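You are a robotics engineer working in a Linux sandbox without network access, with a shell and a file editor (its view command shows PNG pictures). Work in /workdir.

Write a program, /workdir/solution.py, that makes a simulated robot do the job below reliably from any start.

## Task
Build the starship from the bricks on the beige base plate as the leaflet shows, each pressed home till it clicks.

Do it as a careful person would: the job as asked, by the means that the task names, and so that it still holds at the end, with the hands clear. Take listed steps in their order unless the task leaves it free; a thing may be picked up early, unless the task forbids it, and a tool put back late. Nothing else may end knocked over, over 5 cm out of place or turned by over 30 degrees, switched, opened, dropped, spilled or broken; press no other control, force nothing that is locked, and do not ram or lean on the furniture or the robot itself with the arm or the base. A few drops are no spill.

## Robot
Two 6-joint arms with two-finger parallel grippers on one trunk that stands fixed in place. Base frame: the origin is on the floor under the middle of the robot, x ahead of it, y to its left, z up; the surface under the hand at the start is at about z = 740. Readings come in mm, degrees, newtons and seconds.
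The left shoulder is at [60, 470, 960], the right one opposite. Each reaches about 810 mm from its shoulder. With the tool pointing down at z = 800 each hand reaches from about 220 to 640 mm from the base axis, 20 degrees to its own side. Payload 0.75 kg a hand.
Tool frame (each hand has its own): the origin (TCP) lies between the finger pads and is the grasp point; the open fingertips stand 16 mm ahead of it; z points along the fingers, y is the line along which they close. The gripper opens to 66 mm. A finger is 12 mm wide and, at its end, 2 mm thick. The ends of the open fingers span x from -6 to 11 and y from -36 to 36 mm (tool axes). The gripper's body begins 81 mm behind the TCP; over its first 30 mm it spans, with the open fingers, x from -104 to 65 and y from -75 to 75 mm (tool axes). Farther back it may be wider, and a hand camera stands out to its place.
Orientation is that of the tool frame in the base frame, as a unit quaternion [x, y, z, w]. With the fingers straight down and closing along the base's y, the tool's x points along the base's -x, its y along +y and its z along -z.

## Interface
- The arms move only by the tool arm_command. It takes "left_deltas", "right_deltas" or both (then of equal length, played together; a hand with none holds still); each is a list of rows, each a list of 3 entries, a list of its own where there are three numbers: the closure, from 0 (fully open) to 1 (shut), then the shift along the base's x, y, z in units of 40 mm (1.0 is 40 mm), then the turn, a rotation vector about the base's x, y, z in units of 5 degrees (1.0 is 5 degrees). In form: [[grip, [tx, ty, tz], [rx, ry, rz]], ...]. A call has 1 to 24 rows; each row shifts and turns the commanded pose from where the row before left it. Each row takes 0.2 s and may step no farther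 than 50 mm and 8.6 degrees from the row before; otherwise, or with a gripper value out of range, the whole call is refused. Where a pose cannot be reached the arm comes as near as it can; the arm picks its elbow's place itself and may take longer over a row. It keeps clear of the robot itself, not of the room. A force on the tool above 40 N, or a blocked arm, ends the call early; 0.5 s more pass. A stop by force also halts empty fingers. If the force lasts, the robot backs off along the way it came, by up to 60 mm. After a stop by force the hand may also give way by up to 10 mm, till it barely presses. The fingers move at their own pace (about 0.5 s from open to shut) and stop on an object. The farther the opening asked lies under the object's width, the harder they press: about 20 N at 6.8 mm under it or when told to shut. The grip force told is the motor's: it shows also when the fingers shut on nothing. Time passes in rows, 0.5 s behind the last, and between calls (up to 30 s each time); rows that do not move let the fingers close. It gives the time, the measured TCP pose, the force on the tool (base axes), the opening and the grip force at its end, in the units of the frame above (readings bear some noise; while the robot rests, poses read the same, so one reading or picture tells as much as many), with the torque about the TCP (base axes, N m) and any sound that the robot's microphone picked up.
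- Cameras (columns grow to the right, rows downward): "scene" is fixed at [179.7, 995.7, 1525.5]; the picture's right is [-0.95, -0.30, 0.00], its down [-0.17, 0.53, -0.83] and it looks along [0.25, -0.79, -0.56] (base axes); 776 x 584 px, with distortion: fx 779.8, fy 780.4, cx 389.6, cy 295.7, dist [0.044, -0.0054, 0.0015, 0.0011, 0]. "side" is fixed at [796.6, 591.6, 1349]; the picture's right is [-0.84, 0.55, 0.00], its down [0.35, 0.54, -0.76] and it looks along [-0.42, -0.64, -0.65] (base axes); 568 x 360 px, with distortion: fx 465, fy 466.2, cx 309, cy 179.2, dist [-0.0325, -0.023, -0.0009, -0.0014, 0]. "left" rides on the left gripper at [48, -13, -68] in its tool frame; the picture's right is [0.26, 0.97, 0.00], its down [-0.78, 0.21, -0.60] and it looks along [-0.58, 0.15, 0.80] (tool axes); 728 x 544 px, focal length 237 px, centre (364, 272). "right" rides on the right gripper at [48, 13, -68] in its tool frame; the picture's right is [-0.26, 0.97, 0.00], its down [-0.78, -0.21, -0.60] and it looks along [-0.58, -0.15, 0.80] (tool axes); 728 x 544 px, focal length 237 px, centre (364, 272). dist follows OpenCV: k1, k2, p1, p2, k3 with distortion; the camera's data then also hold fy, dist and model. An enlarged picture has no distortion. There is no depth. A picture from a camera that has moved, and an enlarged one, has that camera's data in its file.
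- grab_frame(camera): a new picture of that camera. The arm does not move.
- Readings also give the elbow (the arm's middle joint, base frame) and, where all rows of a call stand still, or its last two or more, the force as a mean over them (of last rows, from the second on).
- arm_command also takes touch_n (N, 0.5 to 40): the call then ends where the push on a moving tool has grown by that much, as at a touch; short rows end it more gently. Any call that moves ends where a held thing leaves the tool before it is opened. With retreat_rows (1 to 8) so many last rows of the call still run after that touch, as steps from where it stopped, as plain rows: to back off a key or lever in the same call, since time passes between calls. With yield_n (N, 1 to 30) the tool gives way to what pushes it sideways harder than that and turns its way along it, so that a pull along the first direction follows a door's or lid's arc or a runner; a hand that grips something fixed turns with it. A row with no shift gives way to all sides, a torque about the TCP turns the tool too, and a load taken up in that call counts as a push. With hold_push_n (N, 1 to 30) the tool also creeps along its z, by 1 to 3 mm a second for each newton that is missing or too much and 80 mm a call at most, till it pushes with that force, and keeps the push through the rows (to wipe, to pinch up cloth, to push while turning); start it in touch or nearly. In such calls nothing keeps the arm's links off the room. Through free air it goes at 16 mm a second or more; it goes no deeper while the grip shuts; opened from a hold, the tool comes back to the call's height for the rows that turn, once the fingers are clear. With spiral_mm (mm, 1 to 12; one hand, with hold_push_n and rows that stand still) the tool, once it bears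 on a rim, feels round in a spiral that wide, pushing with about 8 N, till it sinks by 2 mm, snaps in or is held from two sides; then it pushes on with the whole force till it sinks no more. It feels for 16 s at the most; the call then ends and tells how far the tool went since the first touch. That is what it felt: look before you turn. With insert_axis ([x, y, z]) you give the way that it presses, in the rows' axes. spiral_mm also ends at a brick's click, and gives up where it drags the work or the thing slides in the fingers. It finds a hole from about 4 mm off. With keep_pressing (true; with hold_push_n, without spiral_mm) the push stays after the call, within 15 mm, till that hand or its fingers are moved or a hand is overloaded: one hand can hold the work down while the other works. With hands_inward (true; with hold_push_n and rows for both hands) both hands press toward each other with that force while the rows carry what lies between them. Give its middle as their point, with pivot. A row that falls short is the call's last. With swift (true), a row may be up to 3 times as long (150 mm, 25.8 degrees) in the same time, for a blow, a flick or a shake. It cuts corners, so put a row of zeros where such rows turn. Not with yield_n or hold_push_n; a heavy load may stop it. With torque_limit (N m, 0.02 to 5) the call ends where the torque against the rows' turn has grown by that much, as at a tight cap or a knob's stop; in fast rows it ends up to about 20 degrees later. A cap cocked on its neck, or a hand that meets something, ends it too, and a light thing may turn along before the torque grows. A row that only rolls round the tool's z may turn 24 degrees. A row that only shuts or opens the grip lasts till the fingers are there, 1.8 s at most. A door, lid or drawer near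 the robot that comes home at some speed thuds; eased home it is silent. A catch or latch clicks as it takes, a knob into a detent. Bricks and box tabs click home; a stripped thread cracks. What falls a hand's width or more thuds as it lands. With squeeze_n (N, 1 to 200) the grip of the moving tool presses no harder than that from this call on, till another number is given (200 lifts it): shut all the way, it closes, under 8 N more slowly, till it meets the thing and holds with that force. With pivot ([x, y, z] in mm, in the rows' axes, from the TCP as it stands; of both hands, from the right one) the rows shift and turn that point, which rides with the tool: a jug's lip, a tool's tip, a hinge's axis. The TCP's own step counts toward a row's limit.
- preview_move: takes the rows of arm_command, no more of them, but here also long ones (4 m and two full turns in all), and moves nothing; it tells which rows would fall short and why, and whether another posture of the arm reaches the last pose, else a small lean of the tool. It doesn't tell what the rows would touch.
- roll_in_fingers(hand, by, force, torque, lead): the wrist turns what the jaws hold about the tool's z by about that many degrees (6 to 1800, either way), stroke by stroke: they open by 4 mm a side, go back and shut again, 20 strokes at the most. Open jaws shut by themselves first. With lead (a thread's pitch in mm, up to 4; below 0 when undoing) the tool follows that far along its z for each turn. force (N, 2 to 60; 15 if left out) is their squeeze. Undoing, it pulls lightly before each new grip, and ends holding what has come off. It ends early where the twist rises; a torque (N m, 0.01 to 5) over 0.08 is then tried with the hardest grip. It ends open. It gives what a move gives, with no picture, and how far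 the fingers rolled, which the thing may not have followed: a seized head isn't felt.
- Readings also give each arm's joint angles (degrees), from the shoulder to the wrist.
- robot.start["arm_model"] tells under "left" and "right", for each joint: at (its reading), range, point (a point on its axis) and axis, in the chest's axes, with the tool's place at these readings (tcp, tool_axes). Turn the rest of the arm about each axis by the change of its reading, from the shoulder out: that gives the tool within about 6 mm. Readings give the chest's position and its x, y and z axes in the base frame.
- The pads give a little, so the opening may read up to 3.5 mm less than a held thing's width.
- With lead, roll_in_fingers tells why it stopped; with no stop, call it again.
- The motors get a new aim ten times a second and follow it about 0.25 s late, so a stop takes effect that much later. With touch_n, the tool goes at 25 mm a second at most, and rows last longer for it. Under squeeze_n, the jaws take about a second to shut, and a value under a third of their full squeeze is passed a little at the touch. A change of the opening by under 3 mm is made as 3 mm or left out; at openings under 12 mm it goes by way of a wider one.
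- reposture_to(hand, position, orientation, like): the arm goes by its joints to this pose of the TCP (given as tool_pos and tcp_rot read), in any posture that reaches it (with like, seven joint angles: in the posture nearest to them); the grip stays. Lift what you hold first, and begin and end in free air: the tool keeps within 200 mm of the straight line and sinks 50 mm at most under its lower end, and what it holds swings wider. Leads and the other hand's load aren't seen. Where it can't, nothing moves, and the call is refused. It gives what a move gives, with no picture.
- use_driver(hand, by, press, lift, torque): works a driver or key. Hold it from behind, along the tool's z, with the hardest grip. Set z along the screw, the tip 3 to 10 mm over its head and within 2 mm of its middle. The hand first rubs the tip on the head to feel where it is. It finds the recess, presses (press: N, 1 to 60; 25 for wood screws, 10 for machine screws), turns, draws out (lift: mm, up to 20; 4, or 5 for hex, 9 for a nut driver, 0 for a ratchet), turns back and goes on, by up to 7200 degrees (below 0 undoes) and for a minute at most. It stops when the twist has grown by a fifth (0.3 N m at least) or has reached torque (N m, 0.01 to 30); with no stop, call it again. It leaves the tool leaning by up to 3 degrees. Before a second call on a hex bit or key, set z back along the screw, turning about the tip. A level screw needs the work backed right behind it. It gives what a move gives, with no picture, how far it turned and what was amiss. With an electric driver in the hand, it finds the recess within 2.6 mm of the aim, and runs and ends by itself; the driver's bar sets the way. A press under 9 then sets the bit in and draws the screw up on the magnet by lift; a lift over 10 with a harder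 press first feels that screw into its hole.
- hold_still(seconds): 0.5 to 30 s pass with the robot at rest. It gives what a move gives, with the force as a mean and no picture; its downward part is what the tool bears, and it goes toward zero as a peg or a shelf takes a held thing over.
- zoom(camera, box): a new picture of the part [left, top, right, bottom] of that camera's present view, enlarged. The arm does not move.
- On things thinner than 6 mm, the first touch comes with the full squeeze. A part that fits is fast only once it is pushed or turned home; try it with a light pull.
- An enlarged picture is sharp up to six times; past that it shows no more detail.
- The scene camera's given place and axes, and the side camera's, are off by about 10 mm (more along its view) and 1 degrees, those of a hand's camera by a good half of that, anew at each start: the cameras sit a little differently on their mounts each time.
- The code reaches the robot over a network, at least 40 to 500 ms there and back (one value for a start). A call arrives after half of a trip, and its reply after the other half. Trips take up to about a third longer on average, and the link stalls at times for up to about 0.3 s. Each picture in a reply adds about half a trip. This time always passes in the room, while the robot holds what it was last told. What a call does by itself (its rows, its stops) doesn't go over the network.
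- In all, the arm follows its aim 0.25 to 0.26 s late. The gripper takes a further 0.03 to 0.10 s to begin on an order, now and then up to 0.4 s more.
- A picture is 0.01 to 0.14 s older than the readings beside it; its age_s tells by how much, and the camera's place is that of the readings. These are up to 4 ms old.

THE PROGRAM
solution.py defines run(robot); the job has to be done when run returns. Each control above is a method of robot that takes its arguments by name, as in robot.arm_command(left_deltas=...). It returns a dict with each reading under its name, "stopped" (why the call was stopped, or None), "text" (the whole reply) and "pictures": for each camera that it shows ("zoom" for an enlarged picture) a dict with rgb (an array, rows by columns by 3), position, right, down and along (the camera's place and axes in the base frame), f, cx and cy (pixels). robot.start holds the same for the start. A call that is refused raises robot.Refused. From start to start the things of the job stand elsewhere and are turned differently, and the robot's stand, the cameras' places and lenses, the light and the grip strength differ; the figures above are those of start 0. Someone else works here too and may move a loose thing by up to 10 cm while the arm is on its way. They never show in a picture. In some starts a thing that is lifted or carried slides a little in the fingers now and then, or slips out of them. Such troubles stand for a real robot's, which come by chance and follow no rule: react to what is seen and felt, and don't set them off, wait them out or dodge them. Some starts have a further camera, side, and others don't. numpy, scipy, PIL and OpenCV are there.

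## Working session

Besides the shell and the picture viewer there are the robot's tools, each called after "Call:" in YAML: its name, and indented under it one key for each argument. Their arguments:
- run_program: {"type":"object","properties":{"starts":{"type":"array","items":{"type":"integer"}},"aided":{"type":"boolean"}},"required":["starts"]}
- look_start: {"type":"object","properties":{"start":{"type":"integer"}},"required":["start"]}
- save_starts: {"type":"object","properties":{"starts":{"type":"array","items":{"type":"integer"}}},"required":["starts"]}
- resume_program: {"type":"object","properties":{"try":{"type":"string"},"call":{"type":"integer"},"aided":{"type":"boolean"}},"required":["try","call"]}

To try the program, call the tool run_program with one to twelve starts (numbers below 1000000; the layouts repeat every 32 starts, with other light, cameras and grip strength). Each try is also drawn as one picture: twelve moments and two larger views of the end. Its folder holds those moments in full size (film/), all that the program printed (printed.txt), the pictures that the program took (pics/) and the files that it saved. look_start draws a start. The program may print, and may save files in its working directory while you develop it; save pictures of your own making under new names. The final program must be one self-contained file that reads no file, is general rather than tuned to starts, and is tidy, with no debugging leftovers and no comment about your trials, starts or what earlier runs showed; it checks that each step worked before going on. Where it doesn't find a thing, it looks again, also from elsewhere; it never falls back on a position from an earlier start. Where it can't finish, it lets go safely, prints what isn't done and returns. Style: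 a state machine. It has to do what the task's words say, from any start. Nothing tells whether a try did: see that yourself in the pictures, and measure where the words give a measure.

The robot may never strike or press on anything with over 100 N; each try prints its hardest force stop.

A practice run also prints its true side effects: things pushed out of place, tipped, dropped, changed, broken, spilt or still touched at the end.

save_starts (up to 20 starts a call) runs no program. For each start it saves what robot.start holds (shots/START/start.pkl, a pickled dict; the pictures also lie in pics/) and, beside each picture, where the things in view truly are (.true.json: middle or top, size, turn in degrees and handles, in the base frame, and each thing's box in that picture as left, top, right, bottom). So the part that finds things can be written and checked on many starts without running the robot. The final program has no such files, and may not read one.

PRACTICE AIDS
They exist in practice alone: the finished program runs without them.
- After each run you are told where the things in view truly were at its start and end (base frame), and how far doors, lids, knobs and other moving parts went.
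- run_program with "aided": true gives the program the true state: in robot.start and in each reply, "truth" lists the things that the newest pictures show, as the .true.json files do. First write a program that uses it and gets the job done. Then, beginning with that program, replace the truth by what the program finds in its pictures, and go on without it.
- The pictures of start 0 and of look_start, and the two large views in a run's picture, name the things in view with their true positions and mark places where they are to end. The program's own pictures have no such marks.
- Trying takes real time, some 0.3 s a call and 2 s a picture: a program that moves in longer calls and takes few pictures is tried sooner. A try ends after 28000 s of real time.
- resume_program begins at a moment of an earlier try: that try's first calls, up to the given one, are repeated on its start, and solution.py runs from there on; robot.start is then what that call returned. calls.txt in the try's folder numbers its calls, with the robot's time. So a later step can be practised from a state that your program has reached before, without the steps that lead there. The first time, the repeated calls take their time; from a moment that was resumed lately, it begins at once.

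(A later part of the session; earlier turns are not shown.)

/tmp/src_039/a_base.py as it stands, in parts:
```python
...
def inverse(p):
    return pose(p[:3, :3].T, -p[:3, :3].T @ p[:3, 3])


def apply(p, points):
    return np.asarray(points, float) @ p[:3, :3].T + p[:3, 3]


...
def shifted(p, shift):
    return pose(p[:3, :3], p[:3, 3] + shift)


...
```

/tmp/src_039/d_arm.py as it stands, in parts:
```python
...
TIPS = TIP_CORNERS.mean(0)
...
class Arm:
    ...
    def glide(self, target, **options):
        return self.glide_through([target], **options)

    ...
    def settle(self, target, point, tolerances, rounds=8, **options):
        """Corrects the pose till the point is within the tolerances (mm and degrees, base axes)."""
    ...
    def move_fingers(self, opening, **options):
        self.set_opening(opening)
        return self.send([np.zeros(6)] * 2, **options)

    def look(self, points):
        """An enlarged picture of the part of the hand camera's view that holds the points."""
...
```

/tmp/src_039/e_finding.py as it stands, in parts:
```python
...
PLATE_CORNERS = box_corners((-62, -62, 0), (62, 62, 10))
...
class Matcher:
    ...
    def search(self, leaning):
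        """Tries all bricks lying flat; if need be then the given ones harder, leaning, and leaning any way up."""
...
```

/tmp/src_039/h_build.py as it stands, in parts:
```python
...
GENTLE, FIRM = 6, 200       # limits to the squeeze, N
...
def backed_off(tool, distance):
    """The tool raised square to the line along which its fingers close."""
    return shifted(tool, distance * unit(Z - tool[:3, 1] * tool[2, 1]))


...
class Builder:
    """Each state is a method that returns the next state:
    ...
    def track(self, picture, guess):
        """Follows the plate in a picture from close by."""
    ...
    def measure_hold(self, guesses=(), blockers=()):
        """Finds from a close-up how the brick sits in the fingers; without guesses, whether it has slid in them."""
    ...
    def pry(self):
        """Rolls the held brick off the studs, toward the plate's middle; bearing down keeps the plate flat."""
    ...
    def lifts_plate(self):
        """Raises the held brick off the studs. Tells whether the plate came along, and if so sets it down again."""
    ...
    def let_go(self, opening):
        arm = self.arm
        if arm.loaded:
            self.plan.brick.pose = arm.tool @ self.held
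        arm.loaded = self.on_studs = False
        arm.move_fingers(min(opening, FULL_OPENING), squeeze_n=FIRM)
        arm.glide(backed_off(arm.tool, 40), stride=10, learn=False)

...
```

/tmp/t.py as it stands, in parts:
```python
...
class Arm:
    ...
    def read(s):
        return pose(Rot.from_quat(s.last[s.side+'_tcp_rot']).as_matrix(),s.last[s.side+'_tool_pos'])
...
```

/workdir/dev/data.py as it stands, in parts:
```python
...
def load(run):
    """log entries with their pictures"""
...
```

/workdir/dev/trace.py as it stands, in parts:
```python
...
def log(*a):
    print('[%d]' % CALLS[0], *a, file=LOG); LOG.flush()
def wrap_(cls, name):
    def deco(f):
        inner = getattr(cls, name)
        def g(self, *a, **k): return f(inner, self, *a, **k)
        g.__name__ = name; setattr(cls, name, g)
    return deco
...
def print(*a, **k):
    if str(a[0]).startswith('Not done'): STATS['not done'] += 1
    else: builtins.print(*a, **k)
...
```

```bash
cd /workdir; cat > /tmp/w/noclick.py <<'EOF'
import re,sys
for d in sys.argv[1:]:
    L=open('runs/'+d+'/log.txt').read().split('\n')
    for i,l in enumerate(L):
        if 'ACCEPT' in l and "'click': 0" in l:
            j=max(k for k in range(i) if ' LAND ' in L[k])
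            print('==',d)
            for x in L[j:i+1]:
                if not re.search('settle|text|resync|hold True|slide|tamping|TAMP|push 0',x): print(x[:150])
EOF
python3 /tmp/w/noclick.py 035_start64 035_start77 035_start79 036_start104 036_start119 036_start123 039_start158
```

```text
== 035_start64
[484] LAND t=732 
[488]    land     out [1.15 0.53] h 0.39 rot [-9.2  6.7 -0. ]  b 0.83 pl 0.74 0.81 [ 0.1 -0.  -0.1 -0. ] Fz 8.7
[491]    hook     out [0.39 -0.03] h 0.33 rot [-9.1  6.9 -0.3]  b 0.83 pl 0.73 0.80 [-1.8  0.1  0.1  0.1] Fz 5.8
[494]    level    out [0.50 0.15] h 0.50 rot [-0.2 -0.6  0.2] mid h 0.46 mis 0.10 b 0.83 pl 0.73 0.77 [ 0.6 -1.1  0.1  0.2] Fz -0.2
[495]    push 15 F [4.6, -4.4, 11.2]
[497]    press    out [0.20 0.36] h -0.14 rot [ 0.5 -0.4  0.7] mid h -0.22 mis 0.74 b 0.75 pl 0.74 0.78 [-0.9  0.6  0.   0. ] Fz 11.2
[498]    push 21 F [6.3, -8.5, 19.0]
[500]    press    out [0.15 0.39] h -0.05 rot [ 0.7 -0.5  1. ] mid h -0.15 mis 0.72 b 0.73 pl 0.73 0.77 [-0.1  0.2 -0.2  0. ] Fz 19.0
[501]    push 2 F [-3.5, 3.0, -0.6]
[501] RELEASE t=751 
[504]    verify   out [0.12 -0.08] h -0.34 rot [-1.6  0.2 -0.6] mid h -0.18 mis 0.62 b 0.73 pl 0.75 0.76 [-0.3 -0.4 -0.2  0. ] Fz -3.4
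[509]    push 24 F [7.4, -7.5, 23.7]
[510]    wiggle F [3.2, -1.4, 23.8]
[511]    push 33 F [6.6, -6.5, 34.7]
[512]    wiggle F [1.5, -0.7, 30.2]
[516]    verify   out [0.34 -0.01] h -0.61 rot [-1.  -0.1 -0.3] mid h -0.54 mis 0.55 b 0.73 pl 0.75 0.77 [-2.5  1.   0.2  0.4] Fz -0.9
[521]    push 33 F [5.9, -5.9, 36.5]
[522]    wiggle F [-0.1, 1.1, 28.9]
[523]      STOPPED stopped in row 3 (left hand): the force on the tool passed its limit at 48 N (the readings are from after the 
[523]    push 46 F [-2.0, 1.4, 1.9]
[529]    verify   out [0.21 0.07] h -0.44 rot [-0.7  0.  -0.3] mid h -0.37 mis 0.53 b 0.73 pl 0.76 0.79 [-1.2  0.1  0.3  0.1] Fz -0.3
[529] ACCEPT t=790 {'click': 0, 'pop': 0}
== 035_start77
[446] LAND t=660 
[450]    land     out [2.45 0.63] h 1.41 rot [-9.   6.8 -0.1]  b 0.89 pl 0.79 0.79 [ 0.1 -0.3 -0.4 -0. ] Fz 5.7
[453]    hook     out [0.26 1.15] h 0.51 rot [-8.1  7.1 -0.2]  b 0.81 pl 0.79 0.79 [-0.5 -0.2  0.3  0.3] Fz 4.6
[456]    hook     out [0.25 -0.19] h 0.39 rot [-8.1  6.9 -0.3]  b 0.81 pl 0.79 0.80 [-0.5 -1.2 -0.1 -0.1] Fz 4.3
[459]    level    out [1.30 -0.12] h -0.83 rot [0.3 0.2 0.7] mid h -0.84 mis 0.28 b 0.67 pl 0.78 0.82 [ 0.7 -0.5  0.4  0.1] Fz -0.2
[460]    push 15 F [5.4, 6.6, 14.1]
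[462]    press    out [1.08 -0.37] h -1.41 rot [-0.8  0.1  0. ] mid h -1.33 mis 0.36 b 0.72 pl 0.77 0.81 [-0.5 -0.2 -0.3  0. ] Fz 14.1
[463]    push 21 F [4.3, 4.7, 20.8]
[465]    press    out [1.06 -0.31] h -1.42 rot [-0.4 -0.2  0.2] mid h -1.41 mis 0.44 b 0.69 pl 0.78 0.82 [-0.1 -0.1 -0.   0. ] Fz 20.8
[466]    push 2 F [3.0, 4.9, 2.5]
[466] RELEASE t=678 
[469]    verify   out [0.31 -0.07] h -0.62 rot [ 1.  -0.   0.1] mid h -0.71 mis 0.45 b 0.69 pl 0.77 0.84 [0.2 0.2 0.1 0. ] Fz -2.9
[476]    push 24 F [5.6, 6.1, 24.3]
[477]    wiggle F [1.2, 3.1, 24.4]
[478]    push 33 F [1.8, 4.1, 33.3]
[479]    wiggle F [-1.7, -0.5, 27.9]
[483]    verify   out [0.39 -0.06] h -0.84 rot [ 1.6 -0.  -0. ] mid h -0.98 mis 0.44 b 0.69 pl 0.77 0.84 [-0.9  0.1  0.2  0.5] Fz -0.6
[488]    push 33 F [4.6, 6.5, 33.6]
[489]    wiggle F [1.0, 2.1, 30.9]
[490]      STOPPED stopped in row 3 (right hand): the force on the tool passed its limit at 49 N (the readings are from after the
[490]    push 46 F [1.5, 1.4, 2.7]
[496]    verify   out [0.29 -0.07] h -0.64 rot [1.5 0.  0.1] mid h -0.76 mis 0.45 b 0.69 pl 0.77 0.83 [-0.2 -0.  -0.1  0.3] Fz -0.3
[496] ACCEPT t=717 {'click': 0, 'pop': 0}
== 035_start79
[425] LAND t=630 
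[429]    land     out [2.79 1.10] h 1.55 rot [-9.3  6.9  0.1]  b 0.81 pl 0.79 0.83 [-0.1  0.  -0.3 -0. ] Fz 11.2
[432]    hook     out [0.66 1.21] h 0.52 rot [-9.2  7.4 -0.2]  b 0.81 pl 0.79 0.83 [-0.4  0.4  0.3  0.3] Fz 5.6
[435]    hook     out [0.15 -0.24] h 0.48 rot [-9.4  7.3 -0. ]  b 0.81 pl 0.78 0.83 [-0.7 -1.1 -0.3 -0.2] Fz 5.2
[438]    level    out [0.25 -0.13] h 0.31 rot [-0.6 -0.5  0. ] mid h 0.32 mis 0.12 b 0.81 pl 0.77 0.82 [ 2.4 -2.4  0.2  0.1] Fz 4.2
[439]    push 15 F [4.0, 3.1, 11.6]
[441]    press    out [0.18 -0.19] h -0.16 rot [-0.8 -0.7 -0.3] mid h -0.16 mis 0.46 b 0.74 pl 0.77 0.81 [-0.3 -0.  -0.  -0. ] Fz 11.6
[442]    push 21 F [4.6, 4.8, 21.2]
[444]    press    out [0.19 -0.27] h -0.17 rot [-1.  -0.8 -0.5] mid h -0.16 mis 0.47 b 0.69 pl 0.77 0.82 [-0.  -0.1 -0.1 -0. ] Fz 21.2
[445]    push 2 F [-3.9, -3.4, 1.4]
[445] RELEASE t=649 
[448]    verify   out [0.30 -0.02] h -0.50 rot [ 1.1 -0.5  0.1] mid h -0.64 mis 0.38 b 0.69 pl 0.78 0.85 [ 0.1 -0.3  0.2 -0. ] Fz -3.1
[454]    push 24 F [5.6, 4.7, 26.2]
[455]    wiggle F [-0.4, 0.6, 22.7]
[456]    push 33 F [5.7, 5.2, 31.8]
[457]      STOPPED stopped in row 6 (right hand): the force on the tool passed its limit at 44 N (the readings are from after the
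[457]    wiggle F [0.4, -0.5, 1.7]
[463]    verify   out [0.45 -0.08] h -1.14 rot [1.  0.2 0. ] mid h -1.22 mis 0.36 b 0.69 pl 0.78 0.86 [-0.   0.3 -0.1  0.5] Fz 0.4
[467]    push 33 F [5.9, 6.8, 30.3]
[468]    wiggle F [-0.9, 0.8, 32.2]
[469]      STOPPED stopped in row 3 (right hand): the force on the tool passed its limit at 44 N (the readings are from after the
[469]    push 46 F [2.6, 2.3, 3.4]
[475]    verify   out [0.38 -0.16] h -1.31 rot [0.3 0.4 0.2] mid h -1.30 mis 0.39 b 0.69 pl 0.76 0.83 [-0.4  0.5  0.1  0.3] Fz 1.2
[475] ACCEPT t=688 {'click': 0, 'pop': 0}
== 036_start104
[854] LAND t=1232 
[858]    land     out [2.91 3.10] h 0.36 rot [ 9.  -6.9  0.1]  b 0.93 pl 0.79 0.89 [-1.9 -1.5  0.1 -0.1] Fz 5.7
[861]    hook     out [0.98 0.94] h 0.30 rot [ 9.8 -8.6  0.4]  b 0.93 pl 0.79 0.89 [-1.4 -1.7 -0.2 -0.1] Fz 7.2
[864]    hook     out [0.50 -0.14] h 0.26 rot [10.3 -9.4  0.6]  b 0.93 pl 0.80 0.89 [-1.  -1.1  0.1 -0.1] Fz 6.5
[867]    level    out [0.72 0.05] h 1.05 rot [ 0.2 -0.4 -0.1] mid h 1.10 mis 0.66 b 0.93 pl 0.78 0.82 [-2.  -1.3 -0.4 -0. ] Fz 8.4
[868]    wiggle F [1.4, 0.5, 12.0]
[870]    level    out [0.54 -0.14] h 1.02 rot [ 0.  -0.3  0.6] mid h 1.05 mis 0.60 b 0.93 pl 0.77 0.82 [-0.6 -0.5 -0.  -0. ] Fz 12.0
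[871]    wiggle F [-2.9, -3.5, 6.5]
[873]    level    out [0.53 -0.17] h 1.06 rot [-0.1 -0.3 -0.2] mid h 1.08 mis 0.50 b 0.93 pl 0.78 0.82 [-0.3 -0.4  0.1  0. ] Fz 6.5
[874]    push 15 F [2.6, 2.4, 12.6]
[876]    press    out [0.56 -0.16] h 1.05 rot [-0.1 -0.4 -0.2] mid h 1.07 mis 0.53 b 0.93 pl 0.77 0.81 [-0.  -0.  -0.1  0. ] Fz 12.6
[877]    push 21 F [4.6, 5.6, 18.7]
[879]    press    out [0.60 -0.08] h 0.96 rot [ 0.  -0.3 -0.3] mid h 0.98 mis 0.59 b 0.93 pl 0.77 0.82 [-0.1 -0.  -0.1 -0. ] Fz 18.7
[880]    push 2 F [-1.1, -0.2, 0.4]
[880] RELEASE t=1259 
[883]    verify   out [0.84 -0.20] h 1.29 rot [-0.3 -0.3 -0.8] mid h 1.29 mis 0.67 b 0.93 pl 0.73 0.74 [-0.   0.1  0.4  0. ] Fz -2.9
[888]    push 24 F [5.3, 3.3, 22.6]
[889]    wiggle F [2.8, 4.1, 24.9]
[890]    push 33 F [5.6, 5.1, 32.7]
[891]    wiggle F [1.8, 0.7, 35.0]
[895]    verify   out [0.82 0.21] h 1.12 rot [ 0.5 -0.4 -1. ] mid h 1.19 mis 0.74 b 0.93 pl 0.74 0.76 [ 2.2  1.5 -0.3  0. ] Fz -1.4
[900]    push 33 F [-4.0, -2.0, 29.4]
[901]    wiggle F [-1.8, -0.6, 32.0]
[902]      STOPPED stopped in row 3 (right hand): the force on the tool passed its limit at 49 N (the readings are from after the
[902]    push 46 F [-3.6, -3.4, 1.3]
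[908]    verify   out [0.72 -0.17] h 1.59 rot [ 0.9 -0.5 -0.7] mid h 1.71 mis 0.41 b 0.93 pl 0.74 0.77 [-0.2  0.3  0.4  0. ] Fz -0.8
[908] ACCEPT t=1296 {'click': 0, 'pop': 0}
== 036_start119
[1065] LAND t=1752 
[1069]    land     out [1.26 1.87] h -0.42 rot [-8.8 -7.  -0.1]  b 0.91 pl 0.85 0.84 [-0.2  0.1  0.3  0. ] Fz 3.1
[1072]    hook     out [-0.26 -0.38] h -0.17 rot [-9.6 -7.8 -0.3]  b 0.91 pl 0.84 0.84 [-0.5 -1.4 -0.   0. ] Fz 3.2
[1075]    level    out [-0.19 -0.33] h 0.09 rot [-0.2 -0.6  0.1] mid h 0.16 mis 0.07 b 0.91 pl 0.79 0.73 [-1.1 -1.4 -0.1 -0.2] Fz 5.2
[1076]    push 15 F [4.6, -5.3, 11.5]
[1078]    press    out [-0.16 -0.29] h -0.58 rot [-0.1 -0.8  0.1] mid h -0.50 mis 0.40 b 0.91 pl 0.79 0.74 [-0.  -0.   0.2  0. ] Fz 11.5
[1079]    push 21 F [2.8, -2.0, 16.9]
[1081]    press    out [-0.19 -0.30] h -0.66 rot [-0.2 -0.9  0.1] mid h -0.57 mis 0.42 b 0.91 pl 0.79 0.74 [-0.1 -0.  -0.4 -0. ] Fz 16.9
[1082]    push 2 F [3.4, -4.0, 2.5]
[1082] RELEASE t=1773 
[1085]    verify   out [0.07 -0.23] h -0.30 rot [-0.5  0.4  0.2] mid h -0.29 mis 0.30 b 0.91 pl 0.82 0.80 [ 0.3 -0.2  0.   0. ] Fz -4.3
[1089]    push 24 F [1.9, -1.1, 24.4]
[1090]    wiggle F [3.7, -3.6, 24.0]
[1091]    push 33 F [3.6, -4.0, 33.3]
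[1092]    wiggle F [0.6, -0.3, 31.5]
[1096]    verify   out [-0.22 -0.20] h -0.45 rot [ 0.4 -1.2  0.7] mid h -0.39 mis 0.31 b 0.91 pl 0.82 0.80 [-0.2 -0.5 -0.   0.1] Fz 0.1
[1100]    push 33 F [5.6, -4.9, 33.4]
[1101]    wiggle F [2.4, -2.6, 35.3]
[1102]      STOPPED stopped in row 3 (left hand): the force on the tool passed its limit at 48 N (the readings are from after the 
[1102]    push 46 F [1.4, -0.9, 2.3]
[1108]    verify   out [-0.11 0.04] h -0.12 rot [ 0.3 -0.1 -0.9] mid h -0.15 mis 0.33 b 0.91 pl 0.81 0.80 [-0.9 -0.8 -0.  -0. ] Fz 0.3
[1108] ACCEPT t=1813 {'click': 0, 'pop': 0}
== 036_start119
[1237] LAND t=2023 
[1241]    land     out [2.74 0.88] h 2.05 rot [ 9.3  6.5 -0.1]  b 0.96 pl 0.79 0.84 [ 0.8 -0.8 -0.   0. ] Fz 10.6
[1244]    hook     out [-0.08 2.13] h 0.96 rot [8.7 7.  0.1]  b 0.96 pl 0.80 0.84 [-0.3  0.1  0.1 -0. ] Fz 5.3
[1247]    hook     out [0.86 -1.21] h 1.99 rot [8.9 6.3 0.3]  b 0.96 pl 0.80 0.85 [ 0.  -0.  -0.   0.1] Fz 4.9
[1250]    hook     out [1.43 1.95] h 0.97 rot [8.6 6.6 0.3]  b 0.96 pl 0.79 0.84 [ 0.  -0.3 -0.  -0. ] Fz 4.5
[1253]    hook     out [-0.07 -0.01] h 0.88 rot [8.9 6.1 0.1]  b 0.96 pl 0.79 0.85 [ 0.5 -1.7  0.2  0.6] Fz 3.5
[1256]    level    out [-0.04 0.02] h 1.03 rot [ 0.1 -0.1 -0.3] mid h 1.03 mis 0.01 b 0.96 pl 0.77 0.82 [ 0.9 -1.1  0.   0.1] Fz 4.1
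[1257]    push 15 F [6.8, -6.8, 11.4]
[1259]    press    out [-0.06 0.06] h 0.24 rot [ 0.1 -0.1 -0.3] mid h 0.25 mis 0.51 b 0.96 pl 0.77 0.82 [-0.1  0.2 -0.   0. ] Fz 11.4
[1260]    push 21 F [1.7, -1.8, 18.8]
[1262]    press    out [-0.10 0.05] h -0.01 rot [ 0.4  0.1 -0.5] mid h 0.04 mis 0.66 b 0.96 pl 0.78 0.83 [-0.2 -0.1 -0.   0. ] Fz 18.8
[1263]    push 2 F [6.2, -5.8, 4.5]
[1263] RELEASE t=2060 
[1266]    verify   out [-0.38 0.14] h 0.88 rot [-0.1 -0.4 -0.2] mid h 0.83 mis 0.45 b 0.96 pl 0.78 0.81 [ 0.   0.2 -0.  -0. ] Fz -3.4
[1271]    push 24 F [4.9, -5.3, 23.1]
[1272]    wiggle F [4.5, -3.8, 23.2]
[1273]    push 33 F [8.5, -8.5, 34.5]
[1274]    wiggle F [7.0, -6.7, 35.3]
[1278]    verify   out [-0.39 0.03] h 0.86 rot [ 0.6 -0.3  0. ] mid h 0.88 mis 0.45 b 0.96 pl 0.78 0.82 [ 0.   0.2  0.2 -0.3] Fz -0.1
[1283]    push 33 F [3.5, -4.2, 29.1]
[1284]    wiggle F [1.9, -1.4, 35.4]
[1285]      STOPPED stopped in row 2 (left hand): the force on the tool passed its limit at 48 N (the readings are from after the 
[1285]    push 46 F [0.5, -0.9, 5.5]
[1291]    verify   out [-0.34 0.02] h 0.83 rot [ 0.6 -0.4  0.1] mid h 0.84 mis 0.41 b 0.96 pl 0.78 0.83 [-1.1  0.9  0.1 -0.1] Fz -0.3
[1291] ACCEPT t=2102 {'click': 0, 'pop': 0}
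== 036_start123
[523] LAND t=784 
[527]    land     out [2.12 0.75] h 2.26 rot [ 9.2  6.6 -0.1]  b 0.95 pl 0.81 0.85 [ 1.1 -0.5 -0.   0. ] Fz 11.4
[530]    hook     out [-0.13 1.31] h 1.30 rot [ 9.   7.2 -0.2]  b 0.95 pl 0.81 0.85 [ 0.   0.1  0.1 -0. ] Fz 1.5
[533]    hook     out [-0.15 -0.14] h 1.18 rot [ 9.1  7.  -0.5]  b 0.95 pl 0.81 0.85 [-0.5 -1.  -0.1  0.4] Fz 6.8
[536]    level    out [-0.06 -0.13] h 1.32 rot [ 0.3 -0.6  0.3] mid h 1.30 mis 0.09 b 0.95 pl 0.82 0.85 [ 1.5 -0.9  0.4 -0.4] Fz -0.4
[537]    push 15 F [4.4, 4.2, 13.2]
[539]    press    out [-0.08 -0.11] h 0.74 rot [ 0.3 -0.6  0.2] mid h 0.71 mis 0.26 b 0.95 pl 0.82 0.85 [-0.2  0.1  0.1  0.1] Fz 13.2
[540]    push 21 F [2.7, 1.9, 20.2]
[542]    press    out [-0.07 -0.11] h 0.41 rot [ 0.3 -0.7  0.2] mid h 0.38 mis 0.40 b 0.95 pl 0.81 0.84 [ 0.1  0.1 -0.1 -0. ] Fz 20.2
[543]    push 2 F [-4.7, -4.3, -0.7]
[543] RELEASE t=804 
[546]    verify   out [0.57 0.17] h -1.21 rot [ 0.2 -1.   0.1] mid h -1.27 mis 0.15 b 0.95 pl 0.81 0.89 [-1.8 -1.1 -0.1  0. ] Fz -3.0
[551]    push 24 F [2.9, 4.8, 26.9]
[552]    wiggle F [2.7, 3.2, 25.9]
[553]    push 33 F [5.0, 5.9, 33.8]
[554]    wiggle F [4.2, 3.7, 38.8]
[558]    verify   out [0.49 -0.07] h -1.11 rot [ 1.7 -0.6  0.1] mid h -1.01 mis 0.26 b 0.95 pl 0.80 0.87 [ 2.  -1.1  0.2 -0.2] Fz 0.6
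[566]    push 33 F [-0.1, -0.3, 29.8]
[567]    wiggle F [5.2, 4.2, 35.5]
[568]      STOPPED stopped in row 2 (right hand): the force on the tool passed its limit at 46 N (the readings are from after the
[568]    push 46 F [1.4, 0.1, 5.0]
[573]      travel miss [-1.  -0.8 -7.2 -0.3  0.4  0.3] joints [46. 50. 58.  1. 73. 27.]
[574]    verify   out [0.34 -0.06] h -0.94 rot [ 1.6 -0.3  0. ] mid h -0.83 mis 0.28 b 0.95 pl 0.80 0.87 [ 1.  -0.3  0.1  0. ] Fz 0.8
[574] ACCEPT t=846 {'click': 0, 'pop': 0}
== 039_start158
[944] LAND t=1280 
[948]    land     out [1.26 1.09] h -0.38 rot [-9.2 -7.1  0.1]  b 0.88 pl 0.85 0.84 [-0.6 -0.  -0.1 -0. ] Fz 4.3
[951]    hook     out [-0.29 -0.50] h -0.26 rot [-9.6 -7.8  0. ]  b 0.88 pl 0.85 0.85 [-1.  -0.9  0.   0.2] Fz 4.2
[954]    level    out [-0.16 -0.31] h 0.24 rot [-0.3 -0.4 -0. ] mid h 0.30 mis 0.15 b 0.88 pl 0.85 0.85 [-1.5 -2.3  0.  -0.1] Fz 6.5
[955]    push 15 F [3.6, -3.6, 11.2]
[957]    press    out [-0.12 -0.29] h -0.22 rot [-0.3 -0.5 -0.1] mid h -0.15 mis 0.44 b 0.88 pl 0.85 0.86 [-0.1  0.1 -0.  -0. ] Fz 11.2
[958]    push 21 F [4.4, -4.5, 19.5]
[960]    press    out [-0.22 -0.28] h -0.48 rot [-0.5 -0.7 -0. ] mid h -0.39 mis 0.60 b 0.88 pl 0.84 0.85 [-0.1 -0.   0.1  0. ] Fz 19.5
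[961]    push 2 F [3.6, -3.1, 2.7]
[961] RELEASE t=1296 
[964]    verify   out [-0.20 0.15] h 0.28 rot [-0.  -1.6  0.4] mid h 0.42 mis 0.46 b 0.88 pl 0.85 0.85 [-0.3 -0.8 -0.5 -0. ] Fz -3.7
[969]    push 24 F [4.6, -3.3, 23.4]
[970]    wiggle F [1.9, -2.1, 24.5]
[971]    push 33 F [2.0, -3.5, 32.0]
[972]    wiggle F [1.0, -2.6, 33.7]
[976]    verify   out [-0.20 -0.31] h -0.39 rot [-1.  -0.9  0. ] mid h -0.23 mis 0.24 b 0.88 pl 0.84 0.84 [ 0.5  0.6  0.2 -0.1] Fz -0.7
[981]    push 33 F [6.5, -6.3, 34.5]
[982]    wiggle F [0.8, -1.1, 37.8]
[983]      STOPPED stopped in row 2 (left hand): the force on the tool passed its limit at 50 N (the readings are from after the 
[983]    push 46 F [0.9, -1.7, 1.9]
[989]    verify   out [-0.05 -0.31] h -0.51 rot [-0.6  0.1 -0.2] mid h -0.47 mis 0.29 b 0.88 pl 0.83 0.83 [ 0.4  0.6  0.  -0.4] Fz -0.1
[989] ACCEPT t=1333 {'click': 0, 'pop': 0}
```

```bash
cd /workdir; cat dev/mkresume.py; cat dev/snap.py; sed -n 120,200p dev/trace.py; cat dev/guard.py; cat build.sh
```

```text
"""mkresume.py RUN_START CALL [first state]: writes dev/_resume.py"""
from env import *
exec(open('/workdir/dev/snap.py').read())
run_,call=sys.argv[1],int(sys.argv[2]); folder='/workdir/runs/'+run_; first=sys.argv[3] if len(sys.argv)>3 else None
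if os.path.exists(folder+'/snaps.pkl'):
    snaps,big=pickle.load(open(folder+'/snaps.pkl','rb')); name,data=snaps[call]; big=pickle.loads(zlib.decompress(big))
else:
    class R: start=pickle.load(open('/workdir/shots/%s/start.pkl'%run_.split('start')[1],'rb'))
    b=Builder(R()); metas=[m for m in pickle.load(open(folder+'/pics.pkl','rb'))]; moves=pickle.load(open(folder+'/moves.pkl','rb'))
    m=[m for m in metas if m['n']<=call][-1]; after=next(k for k in metas if k['n']>call)['before']
    for a in b.arms:
        last=[k for k in metas if k['n']<=call and k['side']==a.side][-1]; mv=[k for k in moves if k['n']<=call and k['side']==a.side][-1]
        a.offsets=[k for k in metas if k['side']==a.side][-1]['offsets']; a.mount=last['mount']; a.joints=last['joints']; a.aim=mv['aim']; a.slack.state=mv['slack']; a.opening=last['opening']; a.set_opening(a.opening)
        if a.side==m['side']: b.arm=a
    s=b.scene; s.board,s.rim,s.clutter,s.ground,s.board_corners=pickle.load(open(folder+'/scene.pkl','rb'))
    s.plate=after['plate']; s.built=[LEAFLET[k] for k in after['built']]; s.bricks=[Brick(c,SHAPES[n],p) for c,n,p in after['bricks']]; b.held,b.cell=after['held'],after['cell']; b.home=levelled(s.plate); b.corner=CORNERS[0]
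    c,n,p=after['brick']; part=min((q for q in LEAFLET if q.shape.name==n),key=lambda q:np.linalg.norm(q.cell[:3,3]-b.cell[:3,3]))
    b.plan=Plan(b.arm,Brick(c,SHAPES[n],p),part,inverse(b.held),inverse(b.held),24,0,False)
    name,data,big=first,freeze(b),{n:getattr(s,n) for n in BIG}
open('/workdir/dev/_resume.py','w').write('\nRESUME_CALL, FIRST = %d, %r\nRESUME = %r\n'%(call,first,base64.b64encode(zlib.compress(pickle.dumps((name,data,big)))).decode()))
print(name,len(data),os.path.getsize('/workdir/dev/_resume.py'))


# ---- development only: snapshots of the state, for resuming ----
import io, zlib, base64, pickle
BIG = ('ground', 'board', 'rim', 'clutter')
def freeze(b):
    special = {id(b.arm.robot): ('robot',), id(PLATE): ('plate',), **{id(s): ('shape', n) for n, s in SHAPES.items()}, **{id(p): ('part', k) for k, p in enumerate(LEAFLET)},
               **{id(getattr(b.scene, n)): ('big', n) for n in BIG if getattr(b.scene, n) is not None}, **{id(a.lens.rgb): ('rgb', a.lens.rgb.shape) for a in b.arms},
               **{id(a.lens.free): ('free', a.lens.free.shape) for a in b.arms}, **{id(a.reply): ('reply',) for a in b.arms}}
    class P(pickle.Pickler):
        def persistent_id(self, o):
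            if isinstance(o, type) and globals().get(o.__name__) is o and o is not Counter: return ('cls', o.__name__)
            return special.get(id(o))
    f = io.BytesIO(); P(f, 4).dump(b); return f.getvalue()
def thaw(data, big, robot):
    class U(pickle.Unpickler):
        def persistent_load(self, p):
            k = p[0]
            return (robot if k == 'robot' else PLATE if k == 'plate' else SHAPES[p[1]] if k == 'shape' else LEAFLET[p[1]] if k == 'part' else big[p[1]] if k == 'big' else
                    np.zeros(p[1], np.uint8) if k == 'rgb' else np.ones(p[1], np.uint8) if k == 'free' else dict(robot.start, stopped=None) if k == 'reply' else globals()[p[1]])
    return U(io.BytesIO(data)).load()
def traced(name):
    @wrap_(Builder, name)
    def _(inner, self):
        B[0] = self; TAG[0] = name; STATS[name] += 1; p = self.plan; info = ''; SNAPS.setdefault(CALLS[0], (name, freeze(self)))
        if name in ('inspect', 'grasp'):
            T = p.brick.pose @ p.askew
            info = '%s for %s at %s: %s cost %.1f%s tilt %d heading %d twist %d opening %d' % (bname(p.brick), p.part and p.part.step, p.brick.pose[:3, 3].round(), p.arm.side, p.cost, '!' * int(p.cramped), tilt_of(T), heading_of(-T[:3, 0]), np.linalg.norm(difference(p.held, p.askew)[3:]), p.opening)
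            if name == 'grasp': info += ' corr %s' % self.correction
        if name == 'approach': info = 'cost %.1f' % self.planner.placing(self.arm, inverse(self.held)[None], p.part)[0][0]
        if name == 'choose':
            info = 'built %d, loose %d' % (len(self.scene.built), len(self.scene.bricks))
            if self.home is not None: info += ' drift %s' % difference(self.scene.plate, self.home)[[0, 1, 5]]
            if len(self.scene.built) >= STOP_AFTER: return self.finish
        if name == 'survey': info = '%s %s' % (self.arms[0].offsets, self.arms[1].offsets)
        if name == 'accept': info = str(dict(self.sounds))
        if name not in ('hook', 'level', 'press', 'verify', 'weigh', 'decide'): log(name.upper(), 't=%d' % self.arm.reply['time'], info)
        try: r = inner(self)
        except Dropped: raise
        except Exception: log(traceback.format_exc()); print('EXC', name, traceback.format_exc()[-200:]); raise
        if name == 'lay_out':
            log('   home', difference(self.home, self.scene.plate), 'cost %.1f' % self.planner.plate_cost(self.home), 'missing', [bname(p) for p in LEAFLET if sum(same_kind(p, b) for b in self.scene.bricks) < sum(same_kind(p, q) for q in LEAFLET)])
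            s = self.scene; pickle.dump((s.board, s.rim, s.clutter, s.ground, s.board_corners), open('scene.pkl', 'wb'))
        return r
for name_ in 'calibrate_cameras calibrate_arms survey identify lay_out lost search choose inspect grasp missed weigh decide set_down dropped approach regrip land hook level press lift_off release verify tamp accept recover finish'.split(): traced(name_)
import builtins
def print(*a, **k):
    if str(a[0]).startswith('Not done'): STATS['not done'] += 1
    else: builtins.print(*a, **k)
def run(robot):
    if RESUME:
        name, data, big = pickle.loads(zlib.decompress(base64.b64decode(RESUME))); b = thaw(data, big, robot); CALLS[0] = RESUME_CALL
        first = getattr(b, FIRST or name); log('resumed; joints off by', np.array(b.arm.reading('joint angles'))[Chain.MOVING] - b.arm.joints, list(robot.start))
        def once(): del b.calibrate_cameras; return first()
        b.calibrate_cameras = once
    else: b = Builder(robot)
    B[0] = b
    try: b.run()
    except Exception: log(traceback.format_exc()); print('CRASH', traceback.format_exc()[-300:])
    finally:
        pickle.dump((SNAPS, zlib.compress(pickle.dumps({n: getattr(b.scene, n) for n in BIG}))), open('snaps.pkl', 'wb')); pickle.dump(PICS, open('pics.pkl', 'wb')); pickle.dump(MOVES, open('moves.pkl', 'wb'))
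        line = 'built %d t=%d real=%d ' % (len(b.scene.built), b.arm.reply['time'], time.time() - T0) + ' '.join('%s=%d' % (k, STATS[k]) for k in 'grasp missed set_down dropped lost search regrip land hook level press lift_off tug tamp stop'.split())
        log(line); print(line)

# ---- development only: abort guards ----
TIME_LIMIT = 4200.0
PROGRESS = [0, 0]
@wrap_(Builder, 'find_plate')
def _(inner, self):
    r = inner(self)
    if r is None: raise RuntimeError('plate lost')
    return r
@wrap_(Builder, 'again')
def _(inner, self, name, limit):
    t, n = self.arm.reply['time'], len(self.scene.built)
    if n > PROGRESS[0]: PROGRESS[:] = n, t
    if t - PROGRESS[1] > (800 if n else 1100): raise RuntimeError('no progress')
    return inner(self, name, limit)
#!/bin/bash
# usage: build.sh [dev files appended after src]
cd /workdir; cat src/*.py "$@" > solution.py; python3 -m py_compile solution.py && wc -l solution.py
```

```bash
cd /workdir; grep -h "HEARD" runs/*/log.txt | sed 's/.*HEARD //' | sort | uniq -c | sort -rn | head -20; echo; for f in $(grep -l "PRY" runs/*/log.txt); do echo "== $f"; grep -n -B4 -A4 "PRY" $f | grep -v "settle\|text" | cut -c1-150 | head -24; done | head -120; ls runs/035_start79 runs/035_start77
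```

```text
    965 click
     22 pop
      5 click, pop
      4 pop, click
      1 pop, pop
      1 click, pop, click
      1 click, click

== runs/030_start54/log.txt
304-[496]       slide meant [-4.3 -2.9] got [-3.  -1.5 -0.6] joints [ 37  14 -25 -31  61  18]
305-[498]    hook     out [0.43 -0.08] h 0.44 rot [ 8.   3.8 -0.2]  b 0.73 pl 0.80 0.93 [-0.1  0.5  0.3 -0.3] Fz 3.4
306-[501]    level    out [1.77 0.24] h 1.24 rot [ 0.5 -0.3  0.5] mid h 1.24 mis 1.96 b 0.73 pl 0.77 0.88 [ 1.1 -2.3  0.  -0. ] Fz 1.6
307-[501] LAND t=766 
308:[501]    PRY
309-[502]    push 8 F [-3.8, -5.1, 4.4]
311-[504]    push 0 F [10.0, 8.0, 1.7]
312-[504]    pried F [10.0, 8.0, 1.7] w 14.4
== runs/032_start0/log.txt
408-[636]    level    out [-0.10 0.05] h 2.58 rot [-1.  -1.8 -0.1] mid h 1.83 mis 0.68 b 0.73 pl 0.87 0.94 [-1.1 -0.5  0.1 -0.2] Fz -1.4
409-[637]    wiggle F [2.4, -1.6, -2.2]
410-[639]    level    out [-0.13 0.05] h 2.38 rot [-1.  -1.5 -0.1] mid h 1.74 mis 0.66 b 0.73 pl 0.87 0.94 [-0.2 -0.1  0.6  0.2] Fz -2.2
411-[639] LAND t=977 
412:[639]    PRY
413-[640]    push 8 F [-4.0, 2.9, 3.0]
414-[642]    push 0 F [-2.8, 2.2, -1.1]
415-[642]    pried F [-2.8, 2.2, -1.1] w 14.8
416-[642]    corners [(1, -1), (1, 1)] tilt 6 heading -116 bearing -41 J [ 39.  45.  74.   7.  61. -83.] away [1. 0.]
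--
424-[658]    level    out [-0.12 0.00] h 1.95 rot [-0.6 -1.2 -0. ] mid h 1.47 mis 0.47 b 0.72 pl 0.88 0.94 [ 0.1 -0.5  0.2  0.2] Fz -1.8
425-[659]    wiggle F [1.9, -0.9, -3.0]
426-[661]    level    out [-0.12 -0.07] h 2.18 rot [-0.6 -1.3  0.1] mid h 1.63 mis 0.59 b 0.72 pl 0.86 0.94 [ 0.1 -0.1  0.1 -0.4] Fz -3.0
427-[661] LAND t=1003 
428:[661]    PRY
429-[662]    push 8 F [-1.6, 1.5, 0.3]
430-[664]    push 0 F [-1.1, 0.8, -0.5]
431-[664]    pried F [-1.1, 0.8, -0.5] w 14.8
432-[664]    corners [(1, -1), (1, 1)] tilt 8 heading -116 bearing -41 J [ 39.  45.  75.   9.  61. -85.] away [1. 0.]
== runs/032_start21/log.txt
297-[496]    hold True 0.67 [ 0.8 -0.1 -1.4 -1.2  0.2 -1.3] y -0.14 w 14.8 33.1
298-[496]    press    out [-0.80 -0.05] h 1.46 rot [ 1.7 -0.5  0.8] mid h 1.56 mis 0.59 b 0.67 pl 0.76 0.80 [-0.5  0.2 -0.1  0. ] Fz 14.9
299-[497]    push 2 F [0.3, 0.0, 0.1]
300-[497] LAND t=1019 
301:[497]    PRY
302-[498]    push 8 F [2.5, -2.2, 4.6]
303-[500]    push 0 F [2.7, -1.6, 1.5]
304-[500]    pried F [2.7, -1.6, 1.5] w 14.8
305-[500]    corners [(1, -1)] tilt 0 heading -69 bearing -39 J [ 41.  36.  96.  -3.  50. -30.] away [1. 0.]
--
344-[561]    hold True 0.64 [ 1.  -0.1 -1.9  0.2  0.7 -0.4] y -0.12 w 14.8 32.9
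345-[561]    press    out [-1.17 0.17] h 2.11 rot [-0.   0.2  0.1] mid h 2.13 mis 0.63 b 0.64 pl 0.73 0.85 [-0.1 -0.  -0.4  0.1] Fz 18.0
346-[562]    push 2 F [-1.2, 0.7, 1.0]
347-[562] LAND t=1120 
348:[562]    PRY
349-[563]    push 8 F [0.6, 0.1, 5.6]
350-[564]      HEARD pop
352-[565]    push 0 F [-1.7, 1.2, 0.0]
--
591-[912]    level    out [0.31 0.13] h 1.72 rot [ 0.3 -0.3  0.1] mid h 1.67 mis 0.60 b 0.93 pl 0.72 0.78 [ 1.5  0.7  0.1 -0.3] Fz 2.4
592-[913]    wiggle F [-0.4, 1.4, -0.9]
593-[915]    level    out [1.17 -0.16] h 2.16 rot [ 0.8 -0.7 -1.7] mid h 2.04 mis 1.43 b 0.93 pl 0.72 0.78 [-0.7 -0.8  0.2  1.7] Fz -0.9
594-[915] LAND t=1717 
595:[915]    PRY
== runs/032_start33/log.txt
492-[800]    hold True 0.79 [ 0.4 -0.1 -0.8  0.2 -0.4 -0.1] y -0.10 w 14.4 32.4
493-[800]    press    out [-0.52 0.05] h 1.39 rot [-1.1  0.3  0.5] mid h 1.50 mis 0.08 b 0.79 pl 0.72 0.80 [-0.8  0.7 -0.1  0.1] Fz 12.8
494-[801]    push 2 F [-0.2, 0.5, 0.0]
495-[801] LAND t=1295 
496:[801]    PRY
497-[802]    push 8 F [5.0, -6.3, 7.6]
498-[804]    push 0 F [6.2, -9.8, 2.5]
499-[804]    pried F [6.2, -9.8, 2.5] w 14.4
500-[804]    corners [(1, 1)] tilt 19 heading 0 bearing -47 J [ 53.  57.  53. -18.  57.  62.] away [1. 0.]
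== runs/032_start41/log.txt
255-[377]    hold True 0.85 [ 1.2  0.1 -1.9  0.9 -0.2  0.7] y 0.19 w 14.7 28.1
256-[377]    press    out [-1.16 0.06] h 2.10 rot [-0.5 -0.5 -0.5] mid h 2.09 mis 0.58 b 0.85 pl 0.83 0.92 [-0.2  0.1 -0.3  0.1] Fz 17.3
257-[378]    push 2 F [-4.0, -3.5, -1.2]
258-[378] LAND t=553 
259:[378]    PRY
260-[379]      HEARD click
261-[379]    push 8 F [-0.6, -0.8, 0.1]
262-[380]      HEARD pop
--
524-[791] INSPECT t=1081 black 2x2 for 7 at [ 437. -149.  768.]: right cost 3.3 tilt 0 heading 0 twist 0 opening 24
525-[793]    id 793 [ 437. -149.  768.] black 2x2 0.78 [ 0.3 -0.1 -0.9] down [-0. -0. -1.] 1.6s
526-[793] GRASP t=1086 black 2x2 for 7 at [ 437. -149.  768.]: right cost 3.3 tilt 0 heading 0 twist 0 opening 24 corr [ 0.4 -0.1 -0.9]
528:[805]    PRY
529-[806]    push 8 F [1.3, 0.7, 3.2]
530-[808]    push 0 F [0.2, -0.6, -0.8]
531-[808]    pried F [0.2, -0.6, -0.8] w 14.7
532-[810]    plate_rose False
== runs/032_start43/log.txt
114-[158]    wiggle F [3.3, 4.6, 9.3]
115-[160]    hold True 0.74 [ 0.1  0.  -0.3 -0.6  0.9 -0.2] y 0.09 w 14.6 33.5
116-[160]    level    out [-0.43 0.42] h 1.59 rot [ 0.2  0.3 -0.2] mid h 1.53 mis 0.88 b 0.74 pl 0.79 0.73 [-0.1 -0.1 -0.1  0. ] Fz 9.3
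117-[160] LAND t=295 
118:[160]    PRY
119-[161]    push 8 F [0.8, 1.2, 7.0]
120-[163]    push 0 F [1.7, 2.0, -1.2]
121-[163]    pried F [1.7, 2.0, -1.2] w 14.6
122-[163]    corners [(-1, -1), (-1, 1), (1, 1), (1, -1)] tilt 0 heading 43 bearing 39 J [40. 49. 69.  1. 60. -6.] away [0. 0.]
--
637-[840]    wiggle F [-1.5, -1.0, -2.0]
638-[842]    hold True 0.83 [ 0.  0.  0.  0. -0. -0.] y 0.40 w 14.6 32.7
639-[842]    level    out [-0.67 0.51] h 2.44 rot [ 2.  -0.3  0.6] mid h 2.24 mis 0.33 b 0.83 pl 0.76 0.80 [-1.2  0.4 -0.3 -0.7] Fz -2.0
640-[842] LAND t=1254 
641:[842]    PRY
642-[843]    push 8 F [4.4, 2.8, 7.4]
643-[845]    push 0 F [-4.1, -2.9, -0.1]
644-[845]    pried F [-4.1, -2.9, -0.1] w 14.6
645-[845]    corners [(1, 1), (1, -1)] tilt 4 heading 45 bearing 38 J [39. 50. 64. -0. 60. -8.] away [1. 0.]
--
820-[1076]    hold True 0.84 [ 0.  0.  0. -0.  0. -0.] y 0.41 w 14.6 32.8
821-[1076]    press    out [-0.92 0.50] h 2.05 rot [ 1.1 -0.6  0.9] mid h 1.91 mis 0.30 b 0.84 pl 0.73 0.77 [-2.3  0.4 -1.4 -0. ] Fz 11.4
822-[1077]    push 2 F [-0.9, 0.5, -0.2]
823-[1077] LAND t=1588 
== runs/032_start44/log.txt
161-[252]    level    out [0.10 0.83] h 1.85 rot [ 0.2 -1.  -0.4] mid h 1.70 mis 1.15 b 0.73 pl 0.71 0.86 [ 1.4 -2.   0.1  0.1] Fz 3.7
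162-[253]    wiggle F [3.0, 2.9, 9.2]
163-[255]    level    out [1.34 0.35] h 2.01 rot [-0.2 -1.3  0.5] mid h 1.78 mis 2.01 b 0.73 pl 0.72 0.87 [-0.7  0.5 -0.1 -0. ] Fz 9.2
164-[255] LAND t=484 
165:[255]    PRY
166-[256]    push 8 F [0.3, 1.3, 7.4]
167-[258]    push 0 F [9.0, 9.5, 3.2]
168-[258]    pried F [9.0, 9.5, 3.2] w 14.6
169-[258]    corners [(1, -1)] tilt 9 heading 2 bearing 41 J [ 45.  55.  56. -10.  62.  44.] away [1. 0.]
--
218-[330]    level    out [1.09 -1.22] h 1.84 rot [ 0.5 -0.3 -0.1] mid h 1.83 mis 1.94 b 0.72 pl 0.73 0.87 [ 0.  -0.1 -0.2  0. ] Fz 11.5
219-[330] LAND t=579 
runs/035_start77:
calls.txt
film
film.png
log.txt
moves.pkl
pics
pics.pkl
printed.txt
scene.pkl
snaps.pkl
solution.py

runs/035_start79:
calls.txt
film
film.png
log.txt
moves.pkl
pics
pics.pkl
printed.txt
scene.pkl
snaps.pkl
solution.py
```

```bash
cd /workdir; ls shots | head -3; ls shots/0 shots/0/pics 2>/dev/null; python3 - <<'EOF'
import json,glob
f=glob.glob('/workdir/shots/*/pics/*scene.true.json')[0]
d=json.load(open(f)); print(str(d)[:1200])
EOF
cat runs/039_start177/printed.txt
```

```text
0
1
10
shots/0:
pics
start.pkl

shots/0/pics:
000_left.json
000_left.png
000_left.true.json
000_right.json
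000_right.png
000_right.true.json
000_scene.json
000_scene.png
000_scene.true.json
000_side.json
000_side.png
000_side.true.json
{'time_s': 0.0, 'things': [{'name': 'beige base plate', 'centre': [485.0, -82.0, 751.0], 'size': [112.0, 112.0, 5.0], 'yaw': -76.0, 'tilt': 0, 'foot_top_z': [749.0, 754.0], 'box': [289, 318, 388, 359]}, {'name': 'dark grey two-by-four brick', 'centre': [477.0, -351.0, 755.0], 'size': [32.0, 16.0, 11.0], 'yaw': -144.0, 'tilt': 0, 'foot_top_z': [749.0, 760.0], 'box': [409, 272, 429, 282]}, {'name': 'dark grey two-by-four brick', 'centre': [560.0, -274.0, 755.0], 'size': [32.0, 16.0, 11.0], 'yaw': -43.0, 'tilt': 0, 'foot_top_z': [749.0, 760.0], 'box': [346, 279, 362, 292]}, {'name': 'white two-by-three sloped brick', 'centre': [551.0, -359.0, 755.0], 'size': [24.0, 16.0, 11.0], 'yaw': -70.0, 'tilt': 0, 'foot_top_z': [749.0, 760.0], 'box': [376, 268, 386, 275]}, {'name': 'white two-by-four brick', 'centre': [583.0, -176.0, 755.0], 'size': [32.0, 16.0, 11.0], 'yaw': 133.0, 'tilt': 0, 'foot_top_z': [749.0, 760.0], 'box': [304, 296, 320, 310]}, {'name': 'white two-by-four brick', 'centre': [299.0, -357.0, 746.0], 'size': [32.0, 16.0, 11.0], 'yaw': 27.0, 'tilt': 0, 'foot_top_z': [740.0, 751.0], 'box': [514, 291, 536, 301]}, {'name': 'red two-by-two sloped brick', 'centre': [429.0, 74.0, 75
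built 19 t=2118 real=4792 grasp=30 missed=0 set_down=11 dropped=0 lost=1 search=0 regrip=0 land=22 hook=59 level=22 press=19 lift_off=3 tug=0 tamp=24 stop=3
```

```bash
cd /workdir; cat > dev/exp40.py <<'EOF'

# pull test on a brick that was accepted without a click
def pull_test(self):
    arm, scene = self.arm, self.scene
    B[0] = self
    target = scene.plate @ self.cell @ inverse(self.held)
    arm.move_fingers(24.0)
    self.track(arm.look(apply(scene.plate, PLATE_CORNERS)), scene.plate)
    target = shifted(scene.plate @ self.cell @ inverse(self.held), Z * 1.5)
    arm.glide(backed_off(target, 13), stride=5)
    arm.glide(backed_off(target, 1), stride=5)
    arm.settle(target, TIPS, np.array([2.0, 2.0, 0.9, 3, 3, 5]), rounds=5)
    arm.move_fingers(0.0, squeeze_n=GENTLE); arm.move_fingers(0.0, squeeze_n=FIRM)
    print('opening', arm.opening, 'sounds before', dict(self.sounds))
    arm.loaded = True
    self.pry()
    print('after pry', dict(self.sounds))
    r = self.lifts_plate()
    print('plate lifted', r, dict(self.sounds))
    if r:
        self.let_go(24)
        return self.finish
    self.sounds.clear(); self.tries.clear()
    self.measure_hold([self.held])
    global STOP_AFTER
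    STOP_AFTER = len(scene.built) + 1
    return self.decide
Builder.pull_test = pull_test
@wrap_(Builder, 'accept')
def _(inner, self):
    print('again', dict(self.sounds)); return inner(self)
EOF
cd dev; python3 mkresume.py 035_start79 475 pull_test; cd ..; ./build.sh dev/snap.py dev/trace.py dev/_resume.py dev/exp40.py
```

```text
tamp 13463 421879
2756 solution.py
```

Call:
resume_program:
  try: "035_start79"
  call: 475
  aided: true

```text
start 79: the program ran to its end; ended at 716 s after 18 calls; force stops 3, the hardest at 44 N; side effects: none; picture: runs/040_start79/film.png
truly, at the start (base frame, mm): beige base plate middle [504.0, -76.0, 751.0], turned 81.0 degrees; dark grey two-by-four brick middle [498.0, -252.0, 755.0], turned 157.0 degrees; dark grey two-by-four brick middle [443.0, -393.0, 746.0], turned -131.0 degrees; white two-by-three sloped brick middle [385.0, -199.0, 755.0], turned 33.0 degrees; white two-by-four brick middle [306.0, -3.0, 746.0], turned -93.0 degrees; white two-by-four brick middle [332.0, -298.0, 752.0], turned -137.0 degrees; red two-by-two sloped brick middle [429.0, 124.0, 755.0], turned -92.0 degrees; red two-by-two sloped brick middle [339.0, -66.0, 755.0], turned -165.0 degrees; grey two-by-six brick middle [333.0, 53.0, 753.0], turned 47.0 degrees; grey two-by-six brick middle [483.0, 120.0, 755.0], turned 87.0 degrees; black two-by-two brick middle [449.0, 191.0, 755.0], turned -81.0 degrees; white two-by-three brick middle [379.0, -397.0, 746.0], turned 159.0 degrees; white two-by-two sloped brick middle [303.0, -84.0, 746.0], turned 133.0 degrees; black round brick middle [370.0, -146.0, 755.0], turned 154.0 degrees; black round brick middle [437.0, 157.0, 755.0], turned 173.0 degrees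; red two-by-four brick middle [295.0, 149.0, 746.0], turned -91.0 degrees
truly, at the end (base frame, mm): beige base plate middle [491.0, -94.0, 751.0], turned 83.0 degrees; dark grey two-by-four brick middle [492.0, -86.0, 758.0], turned -97.0 degrees; dark grey two-by-four brick middle [488.0, -118.0, 758.0], turned -97.0 degrees; white two-by-three sloped brick middle [496.0, -59.0, 758.0], turned 83.0 degrees; white two-by-four brick middle [528.0, -123.0, 758.0], turned -97.0 degrees; white two-by-four brick middle [448.0, -113.0, 758.0], turned -97.0 degrees; red two-by-two sloped brick middle [429.0, 124.0, 755.0], turned -92.0 degrees; red two-by-two sloped brick middle [453.0, -90.0, 760.0], turned 83.0 degrees; grey two-by-six brick middle [333.0, 53.0, 753.0], turned 47.0 degrees; grey two-by-six brick middle [483.0, 120.0, 755.0], turned 87.0 degrees; black two-by-two brick middle [449.0, 191.0, 755.0], turned -81.0 degrees; white two-by-three brick middle [379.0, -397.0, 746.0], turned 159.0 degrees; white two-by-two sloped brick middle [303.0, -84.0, 746.0], turned 133.0 degrees; black round brick middle [370.0, -146.0, 755.0], turned 154.0 degrees; black round brick middle [437.0, 157.0, 755.0], turned 173.0 degrees; red two-by-four brick middle [295.0, 149.0, 746.0], turned -91.0 degrees
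opening 14.6 sounds before {'click': 0, 'pop': 0}
after pry {'click': 0, 'pop': 1}
plate lifted True {'click': 0, 'pop': 1}
built 5 t=715 real=1464 grasp=0 missed=0 set_down=0 dropped=0 lost=0 search=0 regrip=0 land=0 hook=0 level=0 press=0 lift_off=0 tug=1 tamp=0 stop=0
```

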